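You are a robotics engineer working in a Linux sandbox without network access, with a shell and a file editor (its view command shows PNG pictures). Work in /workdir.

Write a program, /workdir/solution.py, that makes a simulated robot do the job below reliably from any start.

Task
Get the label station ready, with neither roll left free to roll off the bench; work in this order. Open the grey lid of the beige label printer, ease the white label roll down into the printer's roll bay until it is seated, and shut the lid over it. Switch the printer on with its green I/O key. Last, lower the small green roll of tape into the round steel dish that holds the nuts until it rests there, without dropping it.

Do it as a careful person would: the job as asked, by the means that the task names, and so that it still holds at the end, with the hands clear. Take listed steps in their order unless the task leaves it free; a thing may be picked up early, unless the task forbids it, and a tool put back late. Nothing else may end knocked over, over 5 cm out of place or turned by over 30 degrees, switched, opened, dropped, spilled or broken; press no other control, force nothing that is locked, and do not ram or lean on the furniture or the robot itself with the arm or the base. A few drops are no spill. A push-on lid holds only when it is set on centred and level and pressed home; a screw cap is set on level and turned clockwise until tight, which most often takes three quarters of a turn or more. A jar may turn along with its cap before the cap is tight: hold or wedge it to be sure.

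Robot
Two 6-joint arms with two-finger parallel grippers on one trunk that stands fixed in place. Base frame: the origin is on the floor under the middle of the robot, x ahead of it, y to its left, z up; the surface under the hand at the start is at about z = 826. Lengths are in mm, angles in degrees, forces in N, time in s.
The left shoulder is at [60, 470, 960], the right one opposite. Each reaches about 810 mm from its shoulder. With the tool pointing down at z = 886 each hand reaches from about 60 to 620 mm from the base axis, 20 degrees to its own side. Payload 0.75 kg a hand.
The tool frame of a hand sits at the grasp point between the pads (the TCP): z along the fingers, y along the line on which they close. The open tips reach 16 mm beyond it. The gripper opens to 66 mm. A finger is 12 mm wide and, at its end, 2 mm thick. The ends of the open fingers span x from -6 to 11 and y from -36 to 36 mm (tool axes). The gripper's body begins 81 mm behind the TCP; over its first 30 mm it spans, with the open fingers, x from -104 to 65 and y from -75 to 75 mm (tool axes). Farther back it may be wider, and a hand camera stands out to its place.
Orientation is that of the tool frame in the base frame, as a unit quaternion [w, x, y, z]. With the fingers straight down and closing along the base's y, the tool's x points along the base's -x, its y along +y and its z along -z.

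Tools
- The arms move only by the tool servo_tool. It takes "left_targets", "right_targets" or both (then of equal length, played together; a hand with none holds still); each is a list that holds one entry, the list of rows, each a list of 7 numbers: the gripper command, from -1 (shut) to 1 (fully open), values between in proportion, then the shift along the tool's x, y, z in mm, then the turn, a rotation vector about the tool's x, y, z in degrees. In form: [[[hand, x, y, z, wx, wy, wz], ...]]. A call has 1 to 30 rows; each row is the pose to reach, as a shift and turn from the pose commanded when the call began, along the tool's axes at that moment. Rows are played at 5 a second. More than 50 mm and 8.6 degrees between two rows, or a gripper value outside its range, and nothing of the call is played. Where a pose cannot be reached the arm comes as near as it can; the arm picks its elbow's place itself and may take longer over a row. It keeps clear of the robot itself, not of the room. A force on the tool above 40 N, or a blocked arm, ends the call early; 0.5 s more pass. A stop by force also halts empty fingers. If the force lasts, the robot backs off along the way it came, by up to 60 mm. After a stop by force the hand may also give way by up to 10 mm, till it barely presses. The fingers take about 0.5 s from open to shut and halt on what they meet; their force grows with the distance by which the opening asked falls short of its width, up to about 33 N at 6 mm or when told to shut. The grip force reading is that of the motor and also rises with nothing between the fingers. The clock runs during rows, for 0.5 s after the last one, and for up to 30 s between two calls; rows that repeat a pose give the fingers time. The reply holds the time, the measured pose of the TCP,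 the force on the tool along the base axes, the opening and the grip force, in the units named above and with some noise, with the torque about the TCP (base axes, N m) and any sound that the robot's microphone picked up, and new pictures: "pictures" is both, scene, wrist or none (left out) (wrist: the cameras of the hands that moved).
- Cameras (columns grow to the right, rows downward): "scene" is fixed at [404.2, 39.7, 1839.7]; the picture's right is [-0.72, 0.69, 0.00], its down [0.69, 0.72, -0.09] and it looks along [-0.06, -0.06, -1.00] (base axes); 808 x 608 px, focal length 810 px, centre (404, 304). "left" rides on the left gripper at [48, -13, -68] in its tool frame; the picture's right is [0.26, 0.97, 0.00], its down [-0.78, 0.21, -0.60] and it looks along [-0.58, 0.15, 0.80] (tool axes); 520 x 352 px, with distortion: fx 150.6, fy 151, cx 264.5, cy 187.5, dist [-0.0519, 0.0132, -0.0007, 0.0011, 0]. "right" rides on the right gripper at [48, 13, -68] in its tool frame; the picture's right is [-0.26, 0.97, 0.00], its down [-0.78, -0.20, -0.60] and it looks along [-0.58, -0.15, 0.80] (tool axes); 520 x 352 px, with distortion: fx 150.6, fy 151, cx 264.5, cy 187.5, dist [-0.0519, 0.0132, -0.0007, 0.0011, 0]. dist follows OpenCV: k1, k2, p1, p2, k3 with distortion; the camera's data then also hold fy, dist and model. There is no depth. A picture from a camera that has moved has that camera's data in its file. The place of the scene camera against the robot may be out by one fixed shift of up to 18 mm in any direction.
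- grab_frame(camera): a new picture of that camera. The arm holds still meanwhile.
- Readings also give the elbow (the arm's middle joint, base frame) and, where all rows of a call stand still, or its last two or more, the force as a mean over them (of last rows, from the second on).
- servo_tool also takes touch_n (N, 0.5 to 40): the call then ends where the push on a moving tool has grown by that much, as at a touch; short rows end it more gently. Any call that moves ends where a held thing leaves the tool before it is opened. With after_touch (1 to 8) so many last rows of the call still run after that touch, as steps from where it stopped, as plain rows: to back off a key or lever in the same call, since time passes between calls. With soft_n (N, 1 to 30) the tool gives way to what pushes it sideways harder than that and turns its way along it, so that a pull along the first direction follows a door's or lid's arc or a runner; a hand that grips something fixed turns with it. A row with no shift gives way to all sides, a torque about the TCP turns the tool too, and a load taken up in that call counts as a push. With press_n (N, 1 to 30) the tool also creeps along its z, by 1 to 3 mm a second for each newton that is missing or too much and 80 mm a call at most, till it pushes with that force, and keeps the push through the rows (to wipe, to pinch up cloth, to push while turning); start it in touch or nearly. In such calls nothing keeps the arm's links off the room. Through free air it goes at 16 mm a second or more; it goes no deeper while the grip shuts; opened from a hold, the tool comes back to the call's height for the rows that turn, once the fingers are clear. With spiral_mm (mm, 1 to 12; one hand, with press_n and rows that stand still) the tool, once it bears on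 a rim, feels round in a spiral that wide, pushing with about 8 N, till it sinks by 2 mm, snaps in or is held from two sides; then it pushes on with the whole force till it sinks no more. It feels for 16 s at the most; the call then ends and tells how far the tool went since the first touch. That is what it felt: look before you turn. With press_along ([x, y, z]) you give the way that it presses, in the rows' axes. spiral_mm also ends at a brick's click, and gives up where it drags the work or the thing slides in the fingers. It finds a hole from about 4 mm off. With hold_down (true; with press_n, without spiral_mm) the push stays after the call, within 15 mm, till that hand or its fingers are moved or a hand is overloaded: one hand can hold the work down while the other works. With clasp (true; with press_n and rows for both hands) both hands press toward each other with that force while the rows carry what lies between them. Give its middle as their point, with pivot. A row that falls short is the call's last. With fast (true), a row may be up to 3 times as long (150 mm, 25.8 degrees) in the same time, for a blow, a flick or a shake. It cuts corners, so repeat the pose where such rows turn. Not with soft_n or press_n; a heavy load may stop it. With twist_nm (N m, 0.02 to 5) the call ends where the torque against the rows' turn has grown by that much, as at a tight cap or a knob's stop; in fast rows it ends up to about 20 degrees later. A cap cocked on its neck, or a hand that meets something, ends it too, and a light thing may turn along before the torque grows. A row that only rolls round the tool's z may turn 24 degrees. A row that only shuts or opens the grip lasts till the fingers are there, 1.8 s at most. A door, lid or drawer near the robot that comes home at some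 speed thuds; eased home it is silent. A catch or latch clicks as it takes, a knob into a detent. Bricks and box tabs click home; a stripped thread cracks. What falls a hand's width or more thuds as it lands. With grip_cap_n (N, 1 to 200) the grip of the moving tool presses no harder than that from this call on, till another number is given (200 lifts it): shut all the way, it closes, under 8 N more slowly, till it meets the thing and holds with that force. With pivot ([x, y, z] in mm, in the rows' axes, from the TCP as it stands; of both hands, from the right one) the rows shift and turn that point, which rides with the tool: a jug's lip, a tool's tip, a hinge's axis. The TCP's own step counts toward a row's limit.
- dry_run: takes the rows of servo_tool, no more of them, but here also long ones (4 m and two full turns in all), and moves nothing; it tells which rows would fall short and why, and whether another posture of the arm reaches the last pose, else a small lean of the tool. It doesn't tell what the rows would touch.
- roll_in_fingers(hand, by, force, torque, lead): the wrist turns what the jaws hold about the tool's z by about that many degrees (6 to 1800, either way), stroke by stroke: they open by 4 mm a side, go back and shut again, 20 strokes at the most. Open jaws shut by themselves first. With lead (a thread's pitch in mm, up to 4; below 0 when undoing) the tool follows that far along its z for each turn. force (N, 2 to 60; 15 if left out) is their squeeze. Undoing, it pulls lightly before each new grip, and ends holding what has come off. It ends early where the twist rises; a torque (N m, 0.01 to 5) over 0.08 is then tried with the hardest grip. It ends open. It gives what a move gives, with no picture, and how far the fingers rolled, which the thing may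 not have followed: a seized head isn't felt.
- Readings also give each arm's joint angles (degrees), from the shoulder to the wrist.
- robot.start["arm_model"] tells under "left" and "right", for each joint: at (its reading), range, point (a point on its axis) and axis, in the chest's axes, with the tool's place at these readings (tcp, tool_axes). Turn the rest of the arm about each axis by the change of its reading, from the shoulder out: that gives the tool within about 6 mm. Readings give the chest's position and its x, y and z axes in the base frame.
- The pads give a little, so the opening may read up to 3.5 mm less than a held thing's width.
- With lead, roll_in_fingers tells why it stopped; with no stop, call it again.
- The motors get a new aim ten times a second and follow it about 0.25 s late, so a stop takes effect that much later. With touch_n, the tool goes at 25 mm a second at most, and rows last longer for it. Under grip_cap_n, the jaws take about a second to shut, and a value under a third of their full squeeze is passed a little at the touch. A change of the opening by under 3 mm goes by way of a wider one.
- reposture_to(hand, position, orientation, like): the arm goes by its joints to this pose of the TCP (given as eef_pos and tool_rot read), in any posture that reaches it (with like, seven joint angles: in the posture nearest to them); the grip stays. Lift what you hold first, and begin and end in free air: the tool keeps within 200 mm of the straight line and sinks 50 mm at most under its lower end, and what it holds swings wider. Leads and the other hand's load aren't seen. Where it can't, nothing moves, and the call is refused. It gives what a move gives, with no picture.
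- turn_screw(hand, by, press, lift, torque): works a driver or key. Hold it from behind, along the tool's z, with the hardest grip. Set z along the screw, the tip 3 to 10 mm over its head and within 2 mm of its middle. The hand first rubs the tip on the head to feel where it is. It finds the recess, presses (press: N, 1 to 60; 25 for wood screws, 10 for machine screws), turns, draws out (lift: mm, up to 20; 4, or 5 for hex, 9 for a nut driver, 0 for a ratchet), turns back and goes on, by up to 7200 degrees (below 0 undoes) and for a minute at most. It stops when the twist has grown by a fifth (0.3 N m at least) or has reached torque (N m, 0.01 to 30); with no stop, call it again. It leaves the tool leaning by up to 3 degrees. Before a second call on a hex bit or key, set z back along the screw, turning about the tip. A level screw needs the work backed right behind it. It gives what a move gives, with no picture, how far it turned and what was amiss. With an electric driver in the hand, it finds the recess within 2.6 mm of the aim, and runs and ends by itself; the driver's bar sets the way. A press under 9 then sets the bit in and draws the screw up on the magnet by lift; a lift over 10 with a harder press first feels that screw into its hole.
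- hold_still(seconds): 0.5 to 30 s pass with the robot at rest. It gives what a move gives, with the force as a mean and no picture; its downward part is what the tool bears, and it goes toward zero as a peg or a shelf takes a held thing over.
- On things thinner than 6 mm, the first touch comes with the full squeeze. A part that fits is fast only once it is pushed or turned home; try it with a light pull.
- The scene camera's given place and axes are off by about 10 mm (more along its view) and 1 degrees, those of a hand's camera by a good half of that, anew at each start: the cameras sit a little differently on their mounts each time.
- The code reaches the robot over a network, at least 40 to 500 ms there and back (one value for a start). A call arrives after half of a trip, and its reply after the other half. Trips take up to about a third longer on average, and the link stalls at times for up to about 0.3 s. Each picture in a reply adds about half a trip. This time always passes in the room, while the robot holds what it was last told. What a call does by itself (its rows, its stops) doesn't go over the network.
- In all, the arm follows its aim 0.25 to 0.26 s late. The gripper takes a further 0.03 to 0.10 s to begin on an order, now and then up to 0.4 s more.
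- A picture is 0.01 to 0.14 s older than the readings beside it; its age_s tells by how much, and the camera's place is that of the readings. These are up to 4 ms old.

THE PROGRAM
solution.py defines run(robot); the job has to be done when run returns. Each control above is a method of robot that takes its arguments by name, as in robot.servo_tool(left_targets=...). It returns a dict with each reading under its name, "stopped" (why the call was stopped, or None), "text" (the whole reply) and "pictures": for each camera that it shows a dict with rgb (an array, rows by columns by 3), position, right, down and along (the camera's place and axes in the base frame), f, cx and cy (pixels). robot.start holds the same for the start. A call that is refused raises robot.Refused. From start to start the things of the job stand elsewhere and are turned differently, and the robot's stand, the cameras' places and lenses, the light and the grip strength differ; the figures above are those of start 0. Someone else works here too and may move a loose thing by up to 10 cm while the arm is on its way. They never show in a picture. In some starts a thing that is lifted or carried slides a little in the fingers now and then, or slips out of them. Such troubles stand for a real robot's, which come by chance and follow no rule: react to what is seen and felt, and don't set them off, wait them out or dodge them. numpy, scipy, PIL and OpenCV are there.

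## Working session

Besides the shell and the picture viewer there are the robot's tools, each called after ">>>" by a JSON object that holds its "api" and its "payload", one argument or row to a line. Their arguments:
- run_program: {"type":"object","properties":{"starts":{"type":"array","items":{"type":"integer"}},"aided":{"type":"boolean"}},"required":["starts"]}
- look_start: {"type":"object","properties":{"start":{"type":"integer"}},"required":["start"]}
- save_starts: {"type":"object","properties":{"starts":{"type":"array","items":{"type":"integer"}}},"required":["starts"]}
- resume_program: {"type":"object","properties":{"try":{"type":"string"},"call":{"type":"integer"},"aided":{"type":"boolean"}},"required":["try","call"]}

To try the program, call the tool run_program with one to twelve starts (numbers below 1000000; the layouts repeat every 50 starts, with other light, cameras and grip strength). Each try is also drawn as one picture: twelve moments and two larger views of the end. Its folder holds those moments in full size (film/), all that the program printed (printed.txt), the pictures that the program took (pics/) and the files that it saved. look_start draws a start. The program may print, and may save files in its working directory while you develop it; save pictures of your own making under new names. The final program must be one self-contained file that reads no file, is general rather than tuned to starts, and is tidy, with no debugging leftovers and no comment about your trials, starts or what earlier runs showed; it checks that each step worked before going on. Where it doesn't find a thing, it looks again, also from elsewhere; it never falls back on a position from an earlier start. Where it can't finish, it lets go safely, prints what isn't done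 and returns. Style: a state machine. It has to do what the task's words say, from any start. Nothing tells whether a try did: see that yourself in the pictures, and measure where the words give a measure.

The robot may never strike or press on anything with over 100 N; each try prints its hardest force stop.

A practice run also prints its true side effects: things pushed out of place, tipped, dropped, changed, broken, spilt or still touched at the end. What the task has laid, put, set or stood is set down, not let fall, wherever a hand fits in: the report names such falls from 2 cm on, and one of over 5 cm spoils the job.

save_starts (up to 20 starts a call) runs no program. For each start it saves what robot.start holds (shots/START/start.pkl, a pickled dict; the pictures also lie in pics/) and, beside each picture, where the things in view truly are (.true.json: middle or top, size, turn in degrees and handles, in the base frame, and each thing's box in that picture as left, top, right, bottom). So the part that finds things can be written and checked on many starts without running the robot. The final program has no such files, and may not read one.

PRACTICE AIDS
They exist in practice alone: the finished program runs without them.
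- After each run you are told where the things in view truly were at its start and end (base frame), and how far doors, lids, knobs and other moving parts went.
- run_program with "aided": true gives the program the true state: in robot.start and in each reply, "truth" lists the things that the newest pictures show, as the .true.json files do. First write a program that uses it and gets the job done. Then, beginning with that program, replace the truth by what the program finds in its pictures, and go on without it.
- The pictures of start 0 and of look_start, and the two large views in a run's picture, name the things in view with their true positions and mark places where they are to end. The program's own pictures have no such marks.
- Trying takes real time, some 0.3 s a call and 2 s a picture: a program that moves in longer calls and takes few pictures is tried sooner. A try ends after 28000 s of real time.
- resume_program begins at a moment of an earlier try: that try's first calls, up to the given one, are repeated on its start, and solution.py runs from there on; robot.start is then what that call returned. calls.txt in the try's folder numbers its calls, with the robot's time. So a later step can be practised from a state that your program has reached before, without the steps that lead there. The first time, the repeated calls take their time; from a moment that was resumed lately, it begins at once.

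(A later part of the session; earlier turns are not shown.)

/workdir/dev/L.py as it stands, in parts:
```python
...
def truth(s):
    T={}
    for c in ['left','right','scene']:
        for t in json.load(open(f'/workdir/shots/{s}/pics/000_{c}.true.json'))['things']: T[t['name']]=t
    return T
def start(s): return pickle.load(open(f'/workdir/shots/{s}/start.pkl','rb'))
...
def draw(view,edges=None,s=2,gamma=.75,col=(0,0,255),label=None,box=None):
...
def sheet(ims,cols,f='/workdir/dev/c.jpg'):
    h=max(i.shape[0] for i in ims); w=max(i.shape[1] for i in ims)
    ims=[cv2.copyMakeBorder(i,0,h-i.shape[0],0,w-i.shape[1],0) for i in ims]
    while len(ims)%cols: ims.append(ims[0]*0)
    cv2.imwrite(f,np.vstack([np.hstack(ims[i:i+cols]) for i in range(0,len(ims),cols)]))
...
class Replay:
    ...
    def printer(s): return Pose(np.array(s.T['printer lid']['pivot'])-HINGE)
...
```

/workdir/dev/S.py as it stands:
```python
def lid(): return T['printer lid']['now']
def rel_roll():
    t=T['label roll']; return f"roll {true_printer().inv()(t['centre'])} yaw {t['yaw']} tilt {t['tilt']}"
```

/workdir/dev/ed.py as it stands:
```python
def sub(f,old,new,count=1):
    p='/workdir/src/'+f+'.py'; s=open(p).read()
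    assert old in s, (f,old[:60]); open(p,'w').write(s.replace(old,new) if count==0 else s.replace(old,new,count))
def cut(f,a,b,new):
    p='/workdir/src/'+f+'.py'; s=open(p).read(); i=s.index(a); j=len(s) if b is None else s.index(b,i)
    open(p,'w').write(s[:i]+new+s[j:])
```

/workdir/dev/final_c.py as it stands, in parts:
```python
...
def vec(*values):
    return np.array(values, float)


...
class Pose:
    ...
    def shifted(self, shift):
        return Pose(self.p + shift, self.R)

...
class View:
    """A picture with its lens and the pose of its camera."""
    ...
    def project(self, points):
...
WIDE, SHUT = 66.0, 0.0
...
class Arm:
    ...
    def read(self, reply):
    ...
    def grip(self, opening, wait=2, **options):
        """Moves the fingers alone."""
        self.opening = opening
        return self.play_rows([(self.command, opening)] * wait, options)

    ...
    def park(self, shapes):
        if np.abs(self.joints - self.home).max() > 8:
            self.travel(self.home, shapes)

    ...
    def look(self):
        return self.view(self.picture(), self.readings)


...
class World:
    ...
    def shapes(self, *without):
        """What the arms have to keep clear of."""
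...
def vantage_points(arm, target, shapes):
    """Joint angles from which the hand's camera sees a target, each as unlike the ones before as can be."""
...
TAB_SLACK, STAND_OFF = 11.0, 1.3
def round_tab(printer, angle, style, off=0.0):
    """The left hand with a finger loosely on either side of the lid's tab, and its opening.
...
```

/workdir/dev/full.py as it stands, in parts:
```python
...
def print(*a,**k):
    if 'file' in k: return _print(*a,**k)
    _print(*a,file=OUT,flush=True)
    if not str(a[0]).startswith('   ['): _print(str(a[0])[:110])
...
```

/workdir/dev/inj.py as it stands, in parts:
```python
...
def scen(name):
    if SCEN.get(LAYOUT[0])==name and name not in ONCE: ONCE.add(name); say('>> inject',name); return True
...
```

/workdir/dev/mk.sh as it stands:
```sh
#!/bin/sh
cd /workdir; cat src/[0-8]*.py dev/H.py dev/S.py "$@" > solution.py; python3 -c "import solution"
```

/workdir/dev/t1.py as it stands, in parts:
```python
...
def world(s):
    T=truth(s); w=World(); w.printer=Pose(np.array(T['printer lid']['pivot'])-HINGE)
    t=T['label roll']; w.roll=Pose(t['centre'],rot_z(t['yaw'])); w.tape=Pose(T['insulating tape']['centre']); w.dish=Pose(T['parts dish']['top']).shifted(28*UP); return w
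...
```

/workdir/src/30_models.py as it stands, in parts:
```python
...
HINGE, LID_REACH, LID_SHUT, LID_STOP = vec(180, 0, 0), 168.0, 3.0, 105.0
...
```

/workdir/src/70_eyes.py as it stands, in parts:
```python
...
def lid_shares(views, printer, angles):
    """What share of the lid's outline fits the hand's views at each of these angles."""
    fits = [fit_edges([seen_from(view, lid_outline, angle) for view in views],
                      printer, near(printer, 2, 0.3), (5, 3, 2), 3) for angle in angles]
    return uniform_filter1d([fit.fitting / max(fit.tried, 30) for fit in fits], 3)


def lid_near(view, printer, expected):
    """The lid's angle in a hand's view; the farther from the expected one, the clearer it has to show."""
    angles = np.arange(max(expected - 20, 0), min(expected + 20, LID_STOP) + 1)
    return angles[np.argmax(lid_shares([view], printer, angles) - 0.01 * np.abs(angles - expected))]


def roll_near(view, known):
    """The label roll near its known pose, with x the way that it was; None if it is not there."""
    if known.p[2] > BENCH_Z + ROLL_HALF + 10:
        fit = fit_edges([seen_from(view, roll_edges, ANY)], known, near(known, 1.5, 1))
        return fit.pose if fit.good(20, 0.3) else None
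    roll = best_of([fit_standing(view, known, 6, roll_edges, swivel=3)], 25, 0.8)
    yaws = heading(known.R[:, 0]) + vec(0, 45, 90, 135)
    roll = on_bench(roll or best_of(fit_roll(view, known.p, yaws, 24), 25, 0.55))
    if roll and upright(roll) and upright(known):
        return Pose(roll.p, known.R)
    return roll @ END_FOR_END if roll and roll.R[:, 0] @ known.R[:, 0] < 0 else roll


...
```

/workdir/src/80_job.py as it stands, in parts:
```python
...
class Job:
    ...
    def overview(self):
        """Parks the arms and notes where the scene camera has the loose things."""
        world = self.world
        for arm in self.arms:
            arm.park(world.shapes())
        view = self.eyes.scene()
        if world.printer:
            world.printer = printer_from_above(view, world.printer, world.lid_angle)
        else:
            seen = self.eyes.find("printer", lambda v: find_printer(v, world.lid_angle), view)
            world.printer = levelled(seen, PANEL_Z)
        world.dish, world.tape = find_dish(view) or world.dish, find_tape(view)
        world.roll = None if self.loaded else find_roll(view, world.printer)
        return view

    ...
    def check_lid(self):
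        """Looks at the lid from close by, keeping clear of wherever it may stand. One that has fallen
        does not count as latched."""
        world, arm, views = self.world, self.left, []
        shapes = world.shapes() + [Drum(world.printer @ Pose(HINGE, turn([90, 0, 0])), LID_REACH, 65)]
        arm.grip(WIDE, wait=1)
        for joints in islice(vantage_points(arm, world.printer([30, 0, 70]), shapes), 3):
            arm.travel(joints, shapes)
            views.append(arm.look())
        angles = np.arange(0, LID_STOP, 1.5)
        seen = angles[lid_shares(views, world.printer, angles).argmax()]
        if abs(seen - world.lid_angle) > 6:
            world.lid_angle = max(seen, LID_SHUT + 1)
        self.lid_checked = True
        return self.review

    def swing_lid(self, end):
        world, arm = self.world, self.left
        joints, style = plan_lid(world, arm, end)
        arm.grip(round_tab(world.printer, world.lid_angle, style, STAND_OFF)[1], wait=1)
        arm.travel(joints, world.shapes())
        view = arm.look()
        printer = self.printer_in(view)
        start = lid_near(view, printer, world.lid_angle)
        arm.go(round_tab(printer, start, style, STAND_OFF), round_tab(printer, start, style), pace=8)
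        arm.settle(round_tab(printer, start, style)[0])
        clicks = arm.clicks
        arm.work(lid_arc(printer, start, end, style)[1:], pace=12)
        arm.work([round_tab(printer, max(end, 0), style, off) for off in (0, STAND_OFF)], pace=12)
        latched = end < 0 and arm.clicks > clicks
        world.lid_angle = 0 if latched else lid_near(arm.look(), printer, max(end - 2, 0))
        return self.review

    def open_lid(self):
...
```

```bash
cd /workdir; cat > /tmp/e4.py <<'EOF'
exec(open('/workdir/dev/ed.py').read())
cut('70_eyes','def lid_near(','def roll_near(','''def lid_near(view, printer, expected):
    """The lid's angle in a hand's view, leaning to the expected one, and whether it shows clearly."""
    angles = np.arange(max(expected - 20, 0), min(expected + 20, LID_STOP) + 1)
    shares = lid_shares([view], printer, angles)
    best = np.argmax(shares - 0.01 * np.abs(angles - expected))
    return angles[best], shares[best] > 0.52


''')
sub('80_job','start = lid_near(view, printer, world.lid_angle)','start, _ = lid_near(view, printer, world.lid_angle)')
sub('80_job','''        world.lid_angle = 0 if latched else lid_near(arm.look(), printer, max(end - 2, 0))
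        return self.review
''','''        world.lid_angle, sure = (0, True) if latched else lid_near(arm.look(), printer, max(end - 2, 0))
        return self.review if sure else self.check_lid
''')
sub('80_job','''        arm.grip(WIDE, wait=1)
        for joints in islice(vantage_points(arm, world.printer([30, 0, 70]), shapes), 3):''','''        arm.park(world.shapes())
        arm.grip(WIDE, wait=1)
        for joints in islice(vantage_points(arm, world.printer([30, 0, 70]), shapes), 3):''')
EOF
python /tmp/e4.py; cat dev/inj.py; cat dev/scen.py; sed -n 95,150p src/80_job.py
```

```text
LAYOUTS={(345.0, -96.0): 0, (237.0, -71.0): 1, (330.0, -30.0): 2, (295.0, -93.0): 3, (259.0, -82.0): 4, (302.0, -61.0): 5, (326.0, -22.0): 6, (397.0, -234.0): 7, (285.0, -104.0): 8, (354.0, -152.0): 9, (350.0, -60.0): 10, (391.0, -76.0): 11, (343.0, -84.0): 12, (276.0, -38.0): 13, (304.0, -169.0): 14, (353.0, -132.0): 15, (339.0, -29.0): 16, (236.0, -65.0): 17, (285.0, -162.0): 18, (353.0, -167.0): 19}
# fault injection for practice: SCEN maps layout -> scenario
ONCE=set()
def scen(name):
    if SCEN.get(LAYOUT[0])==name and name not in ONCE: ONCE.add(name); say('>> inject',name); return True
LAYOUT=[None]
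_init=Job.__init__
def init(self,robot): LAYOUT[0]=LAYOUTS.get(tuple(T['label roll']['centre'][:2])); _init(self,robot)
Job.__init__=init
def hook(n,f):
    old=getattr(Job,n)
    def g(self): return f(self) or old(self)
    g.__name__=n; setattr(Job,n,g)
def drop(job):
    a=job.carrier; a.grip(45,wait=4); a.follow(a.pose.shifted(-30*a.pose.R[:,2]),pace=30,free=False); a.grip(SHUT,wait=3); say('>> dropped',status())
def fr(job):
    global plan_shove
    for name,quarters in(('shove side',1),('shove axial',0)):
        if scen(name):
            _s=shoving
            def only(roll,axes,az,d):
                p=_s(roll,axes,az,d); bad=round((az-heading(roll.R[:,0]))/90)%2!=quarters or d<50
                return [(x.shifted(-300*UP*bad),g) for x,g in p]
            globals()['shoving']=only
            return job.shove_roll
hook('fetch_roll',fr)
def sr(job):
    a,w=job.carrier,job.world
    if scen('drop roll'):
        a.grip(60,wait=3); a.follow(a.pose.shifted(-50*a.pose.R[:,2]),pace=25,free=False); a.grip(SHUT,wait=3); say('>> dropped',status())
    if SCEN.get(LAYOUT[0])=='stuck' and len(ONCE)<3: ONCE.add(len(ONCE)); raise Trouble('injected')
    if scen('stand roll'):
        p=a.pose@job.held; best=None
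        for yaw in range(0,360,20):
            t=Pose(vec(*p.p[:2],BENCH_Z+41),rot_z(yaw)@rot_y(90))@job.held.inv()
            m,q=a.rate([(t.shifted(45*UP),29),(t,45)],w.shapes())
            sc=min(m,12)-np.abs(q-a.joints).sum()/100
            if not best or sc>best[0]: best=sc,q,t
        a.travel(best[1],w.shapes()); a.go(best[2],pace=6,free=False)
        job.let_go([(best[2].shifted(-a.side*3*best[2].R[:,1]+r*UP),40) for r in (0,60)],5); say('>> stood',status()); return job.review
    for name,tilt,y,z in(('lodge 42',42,-2,12),('lodge 22',22,-3,4)):
        if scen(name):
            t=w.printer@Pose([BAY_X-7,y,z],rot_z(-90)@rot_y(tilt))@job.held.inv()
            m,q=a.rate([(t.shifted(60*UP),29),(t,45)],w.shapes('printer')); a.travel(q,w.shapes()); a.go(t,pace=5,free=False)
            o=t.shifted(-a.side*2*t.R[:,1])
            job.let_go([(o,38),(o.shifted(-25*t.R[:,2]),42),(o.shifted(-45*t.R[:,2]+20*UP),50)],4); say('>> lodged',status()); return job.check_bay
hook('seat_roll',sr); hook('lay_roll',sr)
def st(job):
    if scen('drop tape'): drop(job)
    if scen('dish off'): job.world.dish=job.world.dish.shifted(vec(-45,-40,0))
hook('set_tape',st)
def so(job):
    if scen('printer off'): job.world.printer=job.world.printer.shifted(vec(-20,45,0))
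hook('switch_on',so)
SCEN={1:'dish off',3:'lodge 22',5:'drop tape',8:'printer off',9:'lodge 42'}
        self.done = 4
        world.dish = find("dish", find_dish, view)
        if not tape_in_dish(view, world.dish):
            world.tape = world.tape or find("tape", find_tape, view)
            return self.fetch_tape
        print("The label station is ready.")
        return None

    # ------------------------------------------------ the lid

    def check_lid(self):
        """Looks at the lid from close by, keeping clear of wherever it may stand. One that has fallen
        does not count as latched."""
        world, arm, views = self.world, self.left, []
        shapes = world.shapes() + [Drum(world.printer @ Pose(HINGE, turn([90, 0, 0])), LID_REACH, 65)]
        arm.park(world.shapes())
        arm.grip(WIDE, wait=1)
        for joints in islice(vantage_points(arm, world.printer([30, 0, 70]), shapes), 3):
            arm.travel(joints, shapes)
            views.append(arm.look())
        angles = np.arange(0, LID_STOP, 1.5)
        seen = angles[lid_shares(views, world.printer, angles).argmax()]
        if abs(seen - world.lid_angle) > 6:
            world.lid_angle = max(seen, LID_SHUT + 1)
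        self.lid_checked = True
        return self.review

    def swing_lid(self, end):
        world, arm = self.world, self.left
        joints, style = plan_lid(world, arm, end)
        arm.grip(round_tab(world.printer, world.lid_angle, style, STAND_OFF)[1], wait=1)
        arm.travel(joints, world.shapes())
        view = arm.look()
        printer = self.printer_in(view)
        start, _ = lid_near(view, printer, world.lid_angle)
        arm.go(round_tab(printer, start, style, STAND_OFF), round_tab(printer, start, style), pace=8)
        arm.settle(round_tab(printer, start, style)[0])
        clicks = arm.clicks
        arm.work(lid_arc(printer, start, end, style)[1:], pace=12)
        arm.work([round_tab(printer, max(end, 0), style, off) for off in (0, STAND_OFF)], pace=12)
        latched = end < 0 and arm.clicks > clicks
        world.lid_angle, sure = (0, True) if latched else lid_near(arm.look(), printer, max(end - 2, 0))
        return self.review if sure else self.check_lid

    def open_lid(self):
        return self.swing_lid(LID_OPEN)

    def shut_lid(self):
        return self.swing_lid(LID_PRESSED)

    # ------------------------------------------------ carrying

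    def close_in(self, arm, known, see, way):
        """Brings the hand up to a thing along the first three stops of its way in, with a look at each.
        Returns where the thing was last seen, and whether the hand has got there."""
        for stage in range(3):
```

```bash
cd /workdir; (time python dev/t50.py > dev/t50.txt) 2>&1 | grep real; python - <<'EOF'
import re
n=0
for l in open('/workdir/dev/t50.txt'):
    n+=1
    parts=l.split('|')
    bad='None' in l
    def nums(s): return [float(x) for x in re.findall(r'-?\d+\.?\d*',s)]
    if not bad:
        r=nums(parts[1]); t=nums(parts[2]); d=nums(parts[3]); p=nums(parts[0])
        bad=max(abs(r[0]),abs(r[1]))>5 or abs(r[2])>5 or r[3]<.7 or max(map(abs,t[:2]))>6 or max(map(abs,d[:2]))>6 or p[5]<.7
    if bad: print(l.strip()[:210])
print(n)
EOF
```

```text
real	7m49.111s
113 P [-11.   7.   5.   1.] [0.89, 0.89] | R None 0.51 | T [-1.  0.  0.] [0.86, 0.1] | D [-1.  0.] 1.0 in 0 | lid [0.47, 0.31] 0..2 lit False
117 P [ 6. 13. -2. -0.] [0.97, 0.97] | R None 0.49 | T [-0. -0.  0.] [1.0, 0.24] | D [0. 1.] 1.0 in 0 | lid [0.5, 0.41] 0..0 lit False
122 P [-23.  -5.  12.   0.] [0.71, 0.71] | R None 0.56 | T [-2. -7.  2.] [0.91, 0.36] | D [-3. -3.] 1.0 in 0 | lid [0.27, 0.36] 0..2 lit False
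126 P [13. 11. 23. -1.] [0.97, 0.97] | R None 0.54 | T [-0.  0.  0.] [0.62, 0.17] | D [-0.  0.] 1.0 in 0 | lid [0.45, 0.32] 0..0 lit False
127 P [23. -6. 23. -1.] [0.97, 0.97] | R (array([0., 0.]), 0) 0.99 | T None [0.46, 0.23] | D [-0. -1.] 0.99 in 0 | lid [0.4, 0.37] 0..2 lit False
135 P [ 5.  2.  2. -0.] [0.98, 0.98] | R None 0.53 | T [-0.  1.  2.] [1.0, 0.16] | D [-0.  1.] 0.93 in 0 | lid [0.44, 0.38] 0..0 lit False
138 P None [0.35, 0.28] | R (array([-6., -0.]), 0) 1.0 | T [-6. -1.  1.] [0.88, 0.33] | D [-7.  0.] 1.0 in 0 | lid [2.44, 1.89] 0..2 lit False
167 P None [0.32, 0.29] | R (array([4., 1.]), 2) 0.65 | T [5. 0. 2.] [0.94, 0.86] | D [10.  8.] 0.72 in 0 | lid [2.5, 1.6] 10..12 lit False
171 P [-13.  -9.  24.   1.] [0.68, 0.68] | R (array([-1., -1.]), 0) 0.8 | T [-1. -2.  0.] [0.76, 0.26] | D [-1. -2.] 1.0 in 0 | lid [0.6, 0.44] 0..0 lit False
173 P [-1. 10. 13.  1.] [0.96, 0.96] | R None 0.6 | T [-1.  2. -0.] [0.94, 0.93] | D [-1.  0.] 0.96 in 0 | lid [0.45, 0.44] 0..2 lit False
176 P [13. -9.  5. -0.] [0.66, 0.66] | R (array([-0.,  0.]), 0) 1.0 | T [-2.  1.  1.] [1.0, 0.23] | D [-0.  1.] 1.0 in 0 | lid [0.36, 0.35] 0..0 lit False
181 P [ 16. -10.  13.   0.] [0.98, 0.98] | R None 0.56 | T [1. 1. 0.] [1.0, 0.23] | D [0. 1.] 0.86 in 0 | lid [0.49, 0.41] 0..0 lit False
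187 P [-7. 20. 13. -1.] [0.6, 0.58] | R None 0.54 | T [ 3. -0.  1.] [0.93, 0.93] | D [1. 0.] 1.0 in 0 | lid [0.37, 0.34] 0..4 lit False
189 P [  6. -10.  21.   1.] [0.98, 0.98] | R None 0.57 | T [1. 0. 0.] [0.99, 0.19] | D [0. 0.] 1.0 in 0 | lid [0.42, 0.36] 0..0 lit False
274 P [30.  1. 13. -1.] [0.65, 0.65] | R (array([1., 1.]), 0) 0.96 | T [2. 1. 1.] [1.0, 1.0] | D [1. 1.] 0.81 in 0 | lid [0.35, 0.38] 0..0 lit False
120
```

```bash
cd /workdir; python - <<'EOF'
exec(open('dev/L.py').read())
ims=[]
for s in (113,117,122,126,135,173,181,189,138,167,127,187):
    T=truth(s); v=View(start(s)['pictures']['scene'])
    name='label printer' if s in(138,167) else 'insulating tape' if s==127 else 'label roll'
    c=v.project(np.array(T[name]['centre']))
    ims.append(draw(v,None,s=1.5,label=f'{s} {name}',box=(int(c[0])-100,int(c[1])-100,int(c[0])+100,int(c[1])+100)))
sheet(ims,4)
EOF
```

```text
(no output)
```

View /workdir/dev/c.jpg

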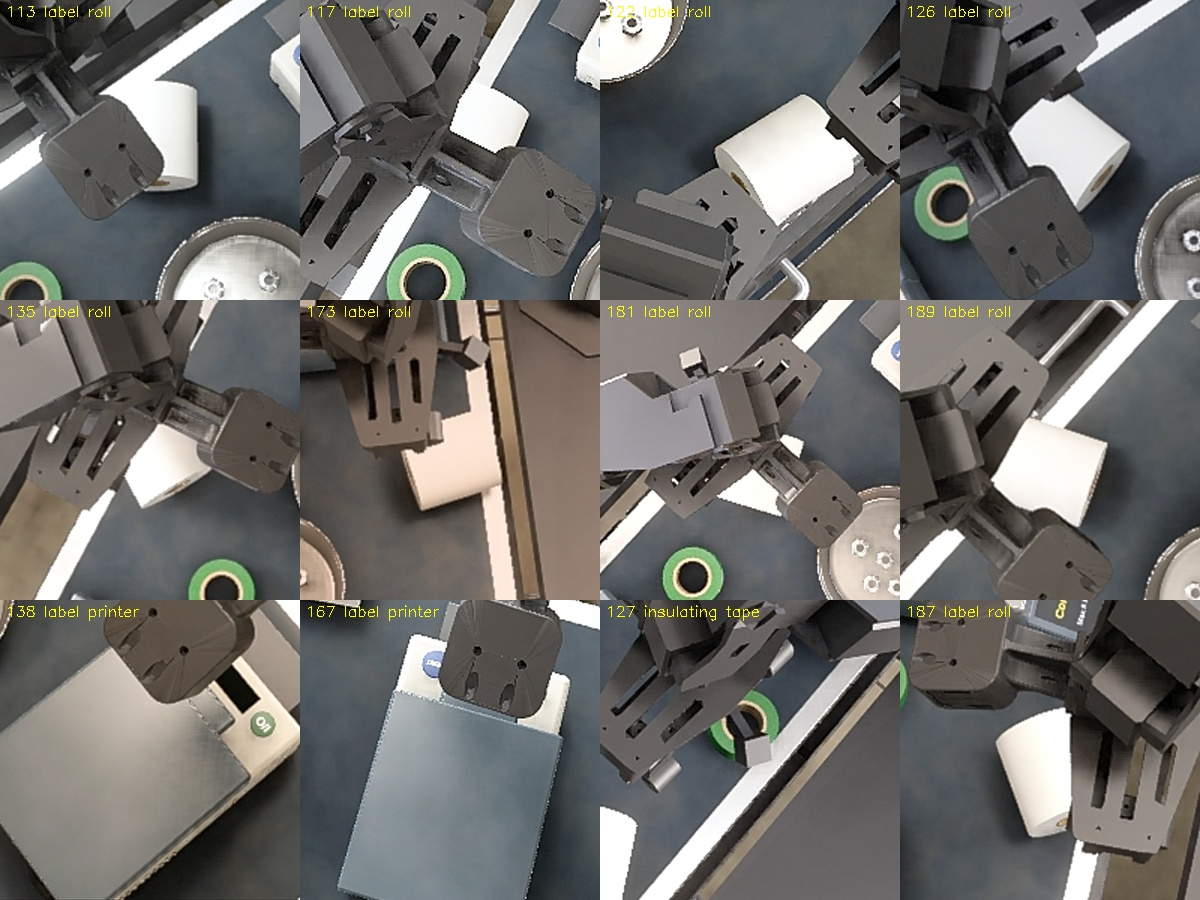

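```bash
cd /workdir; cat > dev/scen2.py <<'EOF'
SCEN={1:'open 55',3:'open 25',5:'shut 60',8:'shut 50'}
_arc=lid_arc
def lid_arc(printer,start,end,style,pitch=3):
    for name,at in(('open 55',55),('open 25',25),('shut 60',60),('shut 50',50)):
        if pitch==3 and (end>0)==name.startswith('open') and scen(name):
            if name=='shut 60':
                rest=[round_tab(printer,a,style,STAND_OFF+.5) for a in (at,)]
                rest+=[(rest[0][0].shifted(printer.R@vec(-110,0,0)),rest[0][1])]
                rest+=[round_tab(printer,0,style,STAND_OFF)]
                return _arc(printer,start,at,style)+rest
            if name=='shut 50':
                rest=[round_tab(printer,a,style,STAND_OFF+.5) for a in np.linspace(at,0,12)]
                return _arc(printer,start,at,style)+rest
            return _arc(printer,start,at,style)+[round_tab(printer,a,style,STAND_OFF+.3) for a in np.linspace(at,end,12)]
    return _arc(printer,start,end,style,pitch)
EOF
dev/mk.sh dev/full.py dev/inj.py dev/scen2.py; echo built
```

```text
built
```

>>> {"api": "run_program", "payload": {
  "starts": [46,101,103,105,108],
  "aided": true
}}

```text
start 46: the program ran to its end; ended at 357 s after 165 calls; force stops 0; side effects: none; picture: runs/040_start46/film.png
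truly, at the start (base frame, mm): printer lid middle [457.0, 95.0, 928.0], turned to -0.0 degrees (shut 0.0, open 105.0); label roll middle [344.0, -100.0, 864.0], turned 109.0 degrees; printer power key middle [355.0, 135.0, 901.0], slid to -0.0 (shut 0.0, open 2.0); insulating tape middle [298.0, -231.0, 835.0], turned -2.0 degrees; parts dish top [490.0, -110.0, 840.0], turned -90.0 degrees; print key middle [355.0, 55.0, 901.0], slid to -0.0 (shut 0.0, open 2.0); nut middle [460.0, -122.0, 844.0], turned 25.0 degrees; nut middle [482.0, -80.0, 844.0], turned -21.0 degrees; nut middle [488.0, -113.0, 844.0], turned 2.0 degrees; label printer middle [417.0, 95.0, 864.0], turned -90.0 degrees; steel parts dish middle [490.0, -110.0, 847.0], turned -90.0 degrees; nut middle [494.0, -141.0, 844.0], turned -90.0 degrees; nut middle [516.0, -126.0, 844.0], turned -67.0 degrees; nut middle [520.0, -99.0, 844.0], turned -44.0 degrees; label printer plug middle [585.0, 263.0, 906.0], turned 0.0 degrees; barcode scanner middle [638.0, -40.0, 922.0], turned -90.0 degrees
truly, at the end (base frame, mm): printer lid middle [457.0, 95.0, 928.0], turned to -0.0 degrees (shut 0.0, open 105.0); printer's roll bay top [458.0, 95.0, 838.0], turned -90.0 degrees; printer power key middle [355.0, 135.0, 901.0], slid to -0.0 (shut 0.0, open 2.0); insulating tape middle [493.0, -110.0, 857.0], turned -2.0 degrees; parts dish top [490.0, -110.0, 840.0], turned -90.0 degrees; scale power key middle [322.0, -560.0, 869.0], slid to -0.0 (shut 0.0, open 2.0); tare key middle [322.0, -600.0, 869.0], slid to -0.0 (shut 0.0, open 2.0); parts scale middle [425.0, -485.0, 863.0], turned -90.0 degrees
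truly, parts that move: printer lid turns from 0 (shut) to 105 (open) degrees: -0 at the start, -0 to 94.5 on the way, -0 at the end; printer power key slides from 0 (shut) to 2 (open) mm: -0 at the start, -0 to 1.3 on the way, -0 at the end; print key slides from 0 (shut) to 2 (open) mm: -0 at the start, -0 to -0 on the way, -0 at the end; scale power key slides from 0 (shut) to 2 (open) mm: -0 at the start, -0 to -0 on the way, -0 at the end; tare key slides from 0 (shut) to 2 (open) mm: -0 at the start, -0 to -0 on the way, -0 at the end; scanner trigger slides from 0 (shut) to 4 (open) mm: -0 at the start, -0 to -0 on the way, -0 at the end; left bench drawer slides from 0 (shut) to 360 (open) mm: 0 at the start, 0 to 0 on the way, 0 at the end; come key slides from 0 (shut) to 2 (open) mm: -0 at the start, -0 to -0 on the way, -0 at the end
The label station is ready.
find_station open_lid fetch_roll lay_roll fetch_roll seat_roll check_bay shut_lid switch_on fetch_tape set_tape cpu 82

start 101: the program ran to its end; ended at 368 s after 176 calls; force stops 0; side effects: none; picture: runs/040_start101/film.png
truly, at the start (base frame, mm): printer lid middle [407.0, 145.0, 928.0], turned to -0.0 degrees (shut 0.0, open 105.0); label roll middle [237.0, -71.0, 864.0], turned -94.0 degrees; printer power key middle [305.0, 185.0, 901.0], slid to -0.0 (shut 0.0, open 2.0); insulating tape middle [298.0, -167.0, 835.0], turned -158.0 degrees; parts dish top [440.0, -60.0, 840.0], turned -90.0 degrees; print key middle [305.0, 105.0, 901.0], slid to -0.0 (shut 0.0, open 2.0); label printer middle [367.0, 145.0, 864.0], turned -90.0 degrees; nut middle [410.0, -72.0, 844.0], turned 25.0 degrees; nut middle [438.0, -63.0, 844.0], turned 2.0 degrees;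 nut middle [444.0, -91.0, 844.0], turned -90.0 degrees; nut middle [432.0, -30.0, 844.0], turned -21.0 degrees; label printer plug middle [535.0, 313.0, 906.0], turned 0.0 degrees; steel parts dish middle [440.0, -60.0, 847.0], turned -90.0 degrees; nut middle [466.0, -76.0, 844.0], turned -67.0 degrees; nut middle [470.0, -49.0, 844.0], turned -44.0 degrees; label printer cord middle [509.0, 237.0, 836.0]
truly, at the end (base frame, mm): printer lid middle [407.0, 145.0, 928.0], turned to -0.0 degrees (shut 0.0, open 105.0); printer power key middle [305.0, 185.0, 901.0], slid to -0.0 (shut 0.0, open 2.0); insulating tape middle [442.0, -59.0, 857.0], turned -160.0 degrees; parts dish top [440.0, -60.0, 840.0], turned -90.0 degrees; scale power key middle [272.0, -510.0, 869.0], slid to -0.0 (shut 0.0, open 2.0); tare key middle [272.0, -550.0, 869.0], slid to -0.0 (shut 0.0, open 2.0); parts scale middle [375.0, -435.0, 863.0], turned -90.0 degrees; label printer plug middle [535.0, 313.0, 906.0], turned 0.0 degrees
truly, parts that move: printer lid turns from 0 (shut) to 105 (open) degrees: -0 at the start, -0 to 92.7 on the way, -0 at the end; printer power key slides from 0 (shut) to 2 (open) mm: -0 at the start, -0 to 1.5 on the way, -0 at the end; print key slides from 0 (shut) to 2 (open) mm: -0 at the start, -0 to -0 on the way, -0 at the end; scale power key slides from 0 (shut) to 2 (open) mm: -0 at the start, -0 to -0 on the way, -0 at the end; tare key slides from 0 (shut) to 2 (open) mm: -0 at the start, -0 to -0 on the way, -0 at the end; scanner trigger slides from 0 (shut) to 4 (open) mm: -0 at the start, -0 to -0 on the way, -0 at the end; left bench drawer slides from 0 (shut) to 360 (open) mm: 0 at the start, 0 to 0 on the way, 0 at the end
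The label station is ready.
find_station open_lid check_lid open_lid fetch_roll seat_roll check_bay shut_lid switch_on fetch_tape set_tape cpu 98

start 103: the program ran to its end; ended at 369 s after 171 calls; force stops 0; side effects: none; picture: runs/040_start103/film.png
truly, at the start (base frame, mm): printer lid middle [457.0, 95.0, 928.0], turned to -0.0 degrees (shut 0.0, open 105.0); label roll middle [295.0, -93.0, 864.0], turned -61.0 degrees; printer power key middle [355.0, 135.0, 901.0], slid to -0.0 (shut 0.0, open 2.0); insulating tape middle [441.0, -248.0, 835.0], turned -43.0 degrees; parts dish top [490.0, -110.0, 840.0], turned -90.0 degrees; print key middle [355.0, 55.0, 901.0], slid to -0.0 (shut 0.0, open 2.0); label printer middle [417.0, 95.0, 864.0], turned -90.0 degrees; nut middle [460.0, -122.0, 844.0], turned 25.0 degrees; nut middle [494.0, -141.0, 844.0], turned -90.0 degrees; nut middle [488.0, -113.0, 844.0], turned 2.0 degrees; nut middle [482.0, -80.0, 844.0], turned -21.0 degrees; steel parts dish middle [490.0, -110.0, 847.0], turned -90.0 degrees; nut middle [516.0, -126.0, 844.0], turned -67.0 degrees; nut middle [520.0, -99.0, 844.0], turned -44.0 degrees; barcode scanner middle [638.0, -40.0, 922.0], turned -90.0 degrees; label printer plug middle [585.0, 263.0, 906.0], turned 0.0 degrees
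truly, at the end (base frame, mm): printer lid middle [457.0, 95.0, 928.0], turned to -0.0 degrees (shut 0.0, open 105.0); printer's roll bay top [458.0, 95.0, 838.0], turned -90.0 degrees; printer power key middle [355.0, 135.0, 901.0], slid to -0.0 (shut 0.0, open 2.0); insulating tape middle [490.0, -109.0, 857.0], turned -42.0 degrees; parts dish top [490.0, -110.0, 840.0], turned -90.0 degrees; scale power key middle [322.0, -560.0, 869.0], slid to -0.0 (shut 0.0, open 2.0); tare key middle [322.0, -600.0, 869.0], slid to -0.0 (shut 0.0, open 2.0); parts scale middle [425.0, -485.0, 863.0], turned -90.0 degrees
truly, parts that move: printer lid turns from 0 (shut) to 105 (open) degrees: -0 at the start, -0 to 94.1 on the way, -0 at the end; printer power key slides from 0 (shut) to 2 (open) mm: -0 at the start, -0 to 1.1 on the way, -0 at the end; print key slides from 0 (shut) to 2 (open) mm: -0 at the start, -0 to -0 on the way, -0 at the end; scale power key slides from 0 (shut) to 2 (open) mm: -0 at the start, -0 to -0 on the way, -0 at the end; tare key slides from 0 (shut) to 2 (open) mm: -0 at the start, -0 to -0 on the way, -0 at the end; scanner trigger slides from 0 (shut) to 4 (open) mm: -0 at the start, -0 to -0 on the way, -0 at the end; left bench drawer slides from 0 (shut) to 360 (open) mm: 0 at the start, 0 to 0 on the way, 0 at the end
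The label station is ready.
find_station open_lid check_lid open_lid fetch_roll seat_roll check_bay shut_lid switch_on fetch_tape set_tape cpu 89

start 105: the program ran to its end; ended at 420 s after 198 calls; force stops 0; side effects: none; picture: runs/040_start105/film.png
truly, at the start (base frame, mm): printer lid middle [457.0, 95.0, 928.0], turned to -0.0 degrees (shut 0.0, open 105.0); label roll middle [302.0, -61.0, 864.0], turned 110.0 degrees; printer power key middle [355.0, 135.0, 901.0], slid to -0.0 (shut 0.0, open 2.0); insulating tape middle [296.0, -225.0, 835.0], turned 122.0 degrees; parts dish top [490.0, -110.0, 840.0], turned -90.0 degrees; print key middle [355.0, 55.0, 901.0], slid to -0.0 (shut 0.0, open 2.0); label printer middle [417.0, 95.0, 864.0], turned -90.0 degrees; nut middle [460.0, -122.0, 844.0], turned 25.0 degrees; nut middle [482.0, -80.0, 844.0], turned -21.0 degrees; nut middle [488.0, -113.0, 844.0], turned 2.0 degrees; nut middle [494.0, -141.0, 844.0], turned -90.0 degrees; steel parts dish middle [490.0, -110.0, 847.0], turned -90.0 degrees; nut middle [516.0, -126.0, 844.0], turned -67.0 degrees; nut middle [520.0, -99.0, 844.0], turned -44.0 degrees; label printer plug middle [585.0, 263.0, 906.0], turned 0.0 degrees; label printer cord middle [559.0, 187.0, 836.0]
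truly, at the end (base frame, mm): printer lid middle [457.0, 95.0, 928.0], turned to -0.0 degrees (shut 0.0, open 105.0); printer's roll bay top [458.0, 95.0, 838.0], turned -90.0 degrees; printer power key middle [355.0, 135.0, 901.0], slid to -0.0 (shut 0.0, open 2.0); insulating tape middle [492.0, -108.0, 857.0], turned 120.0 degrees; parts dish top [490.0, -110.0, 840.0], turned -90.0 degrees; scale power key middle [322.0, -560.0, 869.0], slid to -0.0 (shut 0.0, open 2.0); tare key middle [322.0, -600.0, 869.0], slid to -0.0 (shut 0.0, open 2.0); parts scale middle [425.0, -485.0, 863.0], turned -90.0 degrees
truly, parts that move: printer lid turns from 0 (shut) to 105 (open) degrees: -0 at the start, -0 to 93.8 on the way, -0 at the end; printer power key slides from 0 (shut) to 2 (open) mm: -0 at the start, -0 to 1.5 on the way, -0 at the end; print key slides from 0 (shut) to 2 (open) mm: -0 at the start, -0 to -0 on the way, -0 at the end; scale power key slides from 0 (shut) to 2 (open) mm: -0 at the start, -0 to -0 on the way, -0 at the end; tare key slides from 0 (shut) to 2 (open) mm: -0 at the start, -0 to -0 on the way, -0 at the end; scanner trigger slides from 0 (shut) to 4 (open) mm: -0 at the start, -0 to -0 on the way, -0 at the end; left bench drawer slides from 0 (shut) to 360 (open) mm: 0 at the start, 0 to 0 on the way, 0 at the end
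shut_lid: the left arm cannot reach there
The label station is ready.
find_station open_lid fetch_roll lay_roll fetch_roll seat_roll check_bay shut_lid recover check_lid shut_lid switch_on fetch_tape set_tape cpu 97

start 108: the program ran to its end; ended at 404 s after 160 calls; force stops 0; side effects: none; picture: runs/040_start108/film.png
truly, at the start (base frame, mm): printer lid middle [457.0, 145.0, 928.0], turned to -0.0 degrees (shut 0.0, open 105.0); label roll middle [285.0, -104.0, 864.0], turned 87.0 degrees; printer power key middle [355.0, 185.0, 901.0], slid to -0.0 (shut 0.0, open 2.0); insulating tape middle [531.0, -227.0, 835.0], turned -105.0 degrees; parts dish top [490.0, -60.0, 840.0], turned -90.0 degrees; print key middle [355.0, 105.0, 901.0], slid to -0.0 (shut 0.0, open 2.0); label printer middle [417.0, 145.0, 864.0], turned -90.0 degrees; nut middle [460.0, -72.0, 844.0], turned 25.0 degrees; nut middle [488.0, -63.0, 844.0], turned 2.0 degrees; nut middle [482.0, -30.0, 844.0], turned -21.0 degrees; nut middle [494.0, -91.0, 844.0], turned -90.0 degrees; steel parts dish middle [490.0, -60.0, 847.0], turned -90.0 degrees; nut middle [516.0, -76.0, 844.0], turned -67.0 degrees; nut middle [520.0, -49.0, 844.0], turned -44.0 degrees
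truly, at the end (base frame, mm): printer lid middle [457.0, 145.0, 928.0], turned to -0.0 degrees (shut 0.0, open 105.0); printer power key middle [355.0, 185.0, 901.0], slid to -0.0 (shut 0.0, open 2.0); insulating tape middle [491.0, -60.0, 857.0], turned -107.0 degrees; parts dish top [490.0, -60.0, 840.0], turned -90.0 degrees; scale power key middle [322.0, -510.0, 869.0], slid to -0.0 (shut 0.0, open 2.0); tare key middle [322.0, -550.0, 869.0], slid to -0.0 (shut 0.0, open 2.0); parts scale middle [425.0, -435.0, 863.0], turned -90.0 degrees
truly, parts that move: printer lid turns from 0 (shut) to 105 (open) degrees: -0 at the start, -0 to 93.5 on the way, -0 at the end; printer power key slides from 0 (shut) to 2 (open) mm: -0 at the start, -0 to 1.5 on the way, -0 at the end; print key slides from 0 (shut) to 2 (open) mm: -0 at the start, -0 to -0 on the way, -0 at the end; scale power key slides from 0 (shut) to 2 (open) mm: -0 at the start, -0 to -0 on the way, -0 at the end; tare key slides from 0 (shut) to 2 (open) mm: -0 at the start, -0 to -0 on the way, -0 at the end; scanner trigger slides from 0 (shut) to 4 (open) mm: -0 at the start, -0 to -0 on the way, -0 at the end; left bench drawer slides from 0 (shut) to 360 (open) mm: 0 at the start, 0 to 0 on the way, 0 at the end
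The label station is ready.
find_station open_lid fetch_roll seat_roll check_bay shut_lid check_lid shut_lid switch_on fetch_tape set_tape cpu 86
```

```bash
cd /workdir; cat src/*.py > solution.py; for s in 46 101 103 105 108; do echo "--- $s"; grep -E "inject|lid near|lid as known|shares best|== check_lid|== recover|heard" runs/040_start$s/diag.txt | cut -c1-150; done; grep -E "find_roll|find_dish|printer_near|dish_near|tape_near|roll_near|held" runs/040_start46/diag.txt | cut -c1-130
```

```text
--- 46
  lid as known True 0.0 true -0.0
  lid near (np.float64(0.0), np.True_) expected 0.0 true -0.0
  lid near (np.float64(94.0), np.True_) expected 92.0 true 93.5
  lid as known True 94.0 true 93.5
  lid as known True 94.0 true 93.5
  lid as known True 94.0 true 93.8
  lid near (np.float64(94.0), np.True_) expected 94.0 true 93.8
   [120] t290 heard: click
  lid as known True 0 true -0.0
   [131] t308 heard: click
  lid as known True 0 true -0.0
  lid as known True 0 true -0.0
--- 101
  lid as known True 0.0 true -0.0
  lid near (np.float64(0.0), np.True_) expected 0.0 true -0.0
>> inject open 55
  lid near (np.float64(101.0), np.True_) expected 92.0 true 50.7
  lid as known False 101.0 true 50.7
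== check_lid [62] t156 lid 50.7 roll [ -68. -216.  -39.] yaw -94.0 tilt 0 tape [298.0, -167.0, 835.0] 0
  shares best 49.5 true 50.7 39 39 37 35 36 38 37 39 38 39 37 40 45 45 43 48 63 58 44 40 36 40 40 39 41 43 42 42 42 45 45 42 43 41 39
  lid near (np.float64(49.5), np.True_) expected 49.5 true 50.7
  lid near (np.float64(92.0), np.True_) expected 92.0 true 91.7
  lid as known True 92.0 true 91.7
  lid as known True 92.0 true 91.9
  lid near (np.float64(90.0), np.True_) expected 92.0 true 91.9
   [136] t308 heard: click
  lid as known True 0 true -0.0
   [148] t327 heard: click
  lid as known True 0 true -0.0
  lid as known True 0 true -0.0
--- 103
  lid as known True 0.0 true -0.0
  lid near (np.float64(0.0), np.True_) expected 0.0 true -0.0
>> inject open 25
   [56] t149 heard: click
  lid near (np.float64(91.0), np.False_) expected 92.0 true -0.0
== check_lid [59] t155 lid -0.0 roll [ -60. -188.  -39.] yaw -61.0 tilt 0 tape [441.0, -248.0, 835.0] 0
  shares best 0.0 true -0.0 81 74 49 36 35 32 23 25 26 27 26 29 30 29 31 29 28 29 29 26 26 26 24 25 25 25 24 26 26 26 26 27 27 23 21
  lid near (np.float64(0.0), np.True_) expected 4.0 true -0.0
  lid near (np.float64(92.0), np.True_) expected 92.0 true 92.9
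  lid as known True 92.0 true 92.9
  lid as known True 92.0 true 93.1
  lid near (np.float64(93.0), np.True_) expected 92.0 true 93.1
   [132] t311 heard: click
  lid as known True 0 true -0.0
   [146] t332 heard: click
  lid as known True 0 true -0.0
  lid as known True 0 true -0.0
--- 105
  lid as known True 0.0 true -0.0
  lid near (np.float64(0.0), np.True_) expected 0.0 true -0.0
  lid near (np.float64(92.0), np.True_) expected 92.0 true 92.3
  lid as known True 92.0 true 92.3
  lid as known True 92.0 true 92.3
  lid as known True 92.0 true 92.6
  lid near (np.float64(92.0), np.True_) expected 92.0 true 92.6
>> inject shut 60
== recover [130] t293 lid 64.0 roll [ 94.  -3. -27.] yaw 90.0 tilt 4 tape [296.0, -225.0, 835.0] 0
  lid as known False 92.0 true 64.0
== check_lid [135] t301 lid 64.0 roll [ 94.  -3. -27.] yaw 90.0 tilt 4 tape [296.0, -225.0, 835.0] 0
  shares best 66.0 true 64.0 33 37 32 29 31 31 30 34 35 37 38 34 35 34 35 40 42 43 43 40 50 56 60 56 53 52 51 48 44 49 48 50 52 51 48
  lid near (np.float64(63.0), np.True_) expected 66.0 true 64.0
   [155] t354 heard: click
  lid as known True 0 true -0.0
   [169] t375 heard: click
  lid as known True 0 true -0.0
  lid as known True 0 true -0.0
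--- 108
  lid as known True 0.0 true -0.0
  lid near (np.float64(0.0), np.True_) expected 0.0 true -0.0
  lid near (np.float64(91.0), np.True_) expected 92.0 true 92.2
  lid as known True 91.0 true 92.2
  lid as known True 91.0 true 92.4
  lid near (np.float64(92.0), np.True_) expected 91.0 true 92.4
>> inject shut 50
  lid near (np.int64(1), np.False_) expected 0 true 52.9
== check_lid [98] t281 lid 52.9 roll [ 93.  -2. -27.] yaw 90.0 tilt 4 tape [531.0, -227.0, 835.0] 0
  shares best 52.5 true 52.9 33 30 31 33 33 34 33 31 29 34 32 29 33 40 41 41 51 61 65 50 42 39 41 39 42 42 43 40 38 43 44 41 38 40 42
  lid near (np.float64(52.5), np.True_) expected 52.5 true 52.9
   [121] t336 heard: click
  lid as known True 0 true -0.0
   [133] t359 heard: click
  lid as known True 0 true -0.0
  lid as known True 0 true -0.0
  find_dish 56/72 [521.2 -97.3 868. ]
  find_roll 60/100 None 
  find_dish 66/72 [ 488.8 -111.9  868. ]
  find_roll 100/100 [ 342.4 -100.9  864. ] [-1.6 -0.9  0. ] yaw 0.0 tilt -0.0/0
  printer_near [ 1.8 -0.3  0.  -0.1  0.  -0.4] err [ 0.3 -1.7  0.  -0.1  0.  -0.5]
  find_dish 64/72 [ 488.8 -111.9  868. ]
  find_roll 100/100 [ 342.4 -100.8  864. ] [-1.6 -0.8  0. ] yaw 0.0 tilt -0.0/0
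  roll_near 82/84 [ 0.8 -2.6  0.   0.   0.   1. ] err [-0.8 -3.4  0. ] yaw 1.0 tilt -0.0/0
  roll_near 89/89 [-0.1 -0.1  0.   0.   0.   0. ] err [-0.8 -3.5  0. ] yaw 1.1 tilt -0.0/0
  roll_near 87/90 [ 0.4  0.8  0.   0.   0.  -0.3] err [-0.4 -2.6  0. ] yaw 0.8 tilt -0.0/0
  held 72/73 change [ 1.7 -2.1  2.   4.6  1.4  0. ] err [-0.8 -2.   1. ] yaw 0.7 tilt 15.5/18 gap 29.2
  held 70/74 change [-0.   0.2 -0.1 -0.3 -0.   0. ] err [ 0.6 -2.3  0.9] yaw 1.0 tilt 20.4/23 gap 28.8
  find_dish 65/72 [ 488.8 -111.9  868. ]
  find_roll 92/100 [ 308.9 -105.3  864. ] [-1.1 -0.3  0. ] yaw -0.0 tilt -0.0/11
  roll_near 76/89 [ 0.8  1.7  0.   0.   0.  -0.3] err [-0.3  1.3  0. ] yaw -0.3 tilt -0.0/11
  roll_near 78/90 [-0.3 -0.1  0.   0.   0.   0.1] err [-0.6  1.2  0. ] yaw -0.2 tilt -0.0/11
  roll_near 79/90 [ 0.3 -0.1  0.   0.   0.   0.2] err [-0.4  1.1  0. ] yaw -0.0 tilt -0.0/11
  held 66/70 change [ 0.1  2.1  0.3 -4.6 -0.4  0. ] err [-0.8  0.5  1.1] yaw -0.2 tilt 15.9/18 gap 29.8
  held 58/71 change [ 0.3 -2.4 -0.   3.9  0.6 -0. ] err [-0.   0.8  0.6] yaw 0.5 tilt 17.1/20 gap 28.0
  printer_near [ 0.1  2.1  0.5 -0.2 -0.1 -0. ] err [-1.4  0.7  0.6 -0.2 -0.1 -0.2]
  printer_near [ 0.3  1.5 -0.   0.5 -0.2 -0.6] err [-1.1 -0.  -0.   0.5 -0.2 -0.7]
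  printer_near [ 0.7  1.4  0.2 -0.4  0.3 -0.5] err [-0.7 -0.1  0.2 -0.4  0.3 -0.7]
  find_dish 65/72 [ 488.7 -111.8  868. ]
  printer_near [0. 0. 0. 0. 0. 0.] err [-1.5 -1.5  0.   0.   0.  -0.2]
  find_dish 65/72 [ 488.8 -111.8  868. ]
  printer_near [ 1.6  1.1  1.2 -0.3  0.  -0. ] err [ 0.1 -0.4  1.2 -0.3  0.  -0.2]
  find_dish 66/72 [ 488.9 -111.9  868. ]
  find_dish 66/72 [ 488.9 -111.9  868. ]
  tape_near 80/80 [ 3.2 -2.8  0.9 -0.1 -0.   5.4] err [ 1.1 -2.   1. ]
  tape_near 74/76 [-0.1 -0.1  0.3  0.   0.   0. ] err [ 0.9 -2.1  1.3]
  tape_near 65/67 [-0.3 -0.2 -0.1  0.   0.   0. ] err [ 0.6 -2.3  1.2]
  held 34/39 change [-0.4 -1.1 -1.1 -0.1  0.7  0. ] err [ 0.8 -2.6  2. ] gap 12.9
  held 36/39 change [-0.3 -0.3  0.1  0.1 -0.9 -0. ] err [-0.2 -0.6  2. ] gap 12.6
  dish_near 40/40 [ 488.9 -111.9  868. ] [ 1.7  1.3  1.1  0.1 -0.2 -0. ]
  find_dish 66/72 [ 489. -112.  868.]
  find_dish 66/72 [ 489. -112.  868.]
```

```bash
cd /workdir; python - <<'EOF'
exec(open('/workdir/dev/ed.py').read())
sub('70_eyes','''    """The lid's angle in a hand's view, leaning to the expected one, and whether it shows clearly."""''','''    """The lid's angle in a hand's view, and whether it clearly shows about where it was expected."""''')
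sub('70_eyes','return angles[best], shares[best] > 0.52','return angles[best], shares[best] > 0.52 and abs(angles[best] - expected) < 7')
EOF
cat src/*.py > solution.py; python dev/lint.py; awk 'length>120' solution.py | wc -l; cp solution.py dev/final_d.py; python -c "import solution"; cat dev/ends.py
```

```text
unused top ['run'] twice []
unused methods []
unused attrs set()
dish_edges unused {'_eye'} shadows 
undefined set()
blank runs []
0
exec(open('dev/L.py').read())
import os,re
ims=[]
for d in sorted(glob.glob(f'/workdir/runs/{sys.argv[1]}_start*'),key=lambda d:int(d.split('start')[-1])):
    run=d.split('/')[-1]
    if 'is ready' not in open(d+'/printed.txt').read(): continue
    names=sorted(f[:-4] for f in os.listdir(d+'/pics') if f.endswith('.png'))
    sc=[n for n in names if 'scene' in n]; v=View(pic(run,sc[-1])); P=find_printer(v,0)
    def rect(view,pose,xs,ys,k,z=0):
        g=np.stack(np.meshgrid(np.arange(ys[1],ys[0],-1/k),np.arange(xs[1],xs[0],-1/k)),-1)[...,::-1]
        return view.sample(view.project(pose(np.concatenate([g,np.full(g.shape[:2]+(1,),z)],-1))))[...,::-1].astype(np.uint8)
    top=rect(v,P,(-70,230),(-300,90),.75,-15)
    # the last picture in which the lid is open, and the hand's last picture of the display
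    op=[n for n in sc if lid_raised(View(pic(run,n)),P)][-1]; bay=rect(View(pic(run,op)),P,(-30,190),(-70,70),.75)
    lf=[n for n in names if 'left' in n][-1]; h=cv2.imread(f'{d}/pics/{lf}.png').astype(np.float32)
    g=cv2.GaussianBlur(((h[...,1]>150)&(h[...,1]-np.maximum(h[...,0],h[...,2])>35)).astype(np.float32),(0,0),12); y,x=np.unravel_index(g.argmax(),g.shape)
    disp=cv2.resize(cv2.getRectSubPix(h,(105,60),(float(x),float(y))),None,fx=1,fy=1).astype(np.uint8)
    side=np.vstack([bay[:165,:105],disp]); im=np.ascontiguousarray(np.hstack([top[:225],side]))
    cv2.putText(im,run.split('start')[1],(5,16),0,.6,(0,255,255),2); ims.append(im)
sheet(ims,4)
```

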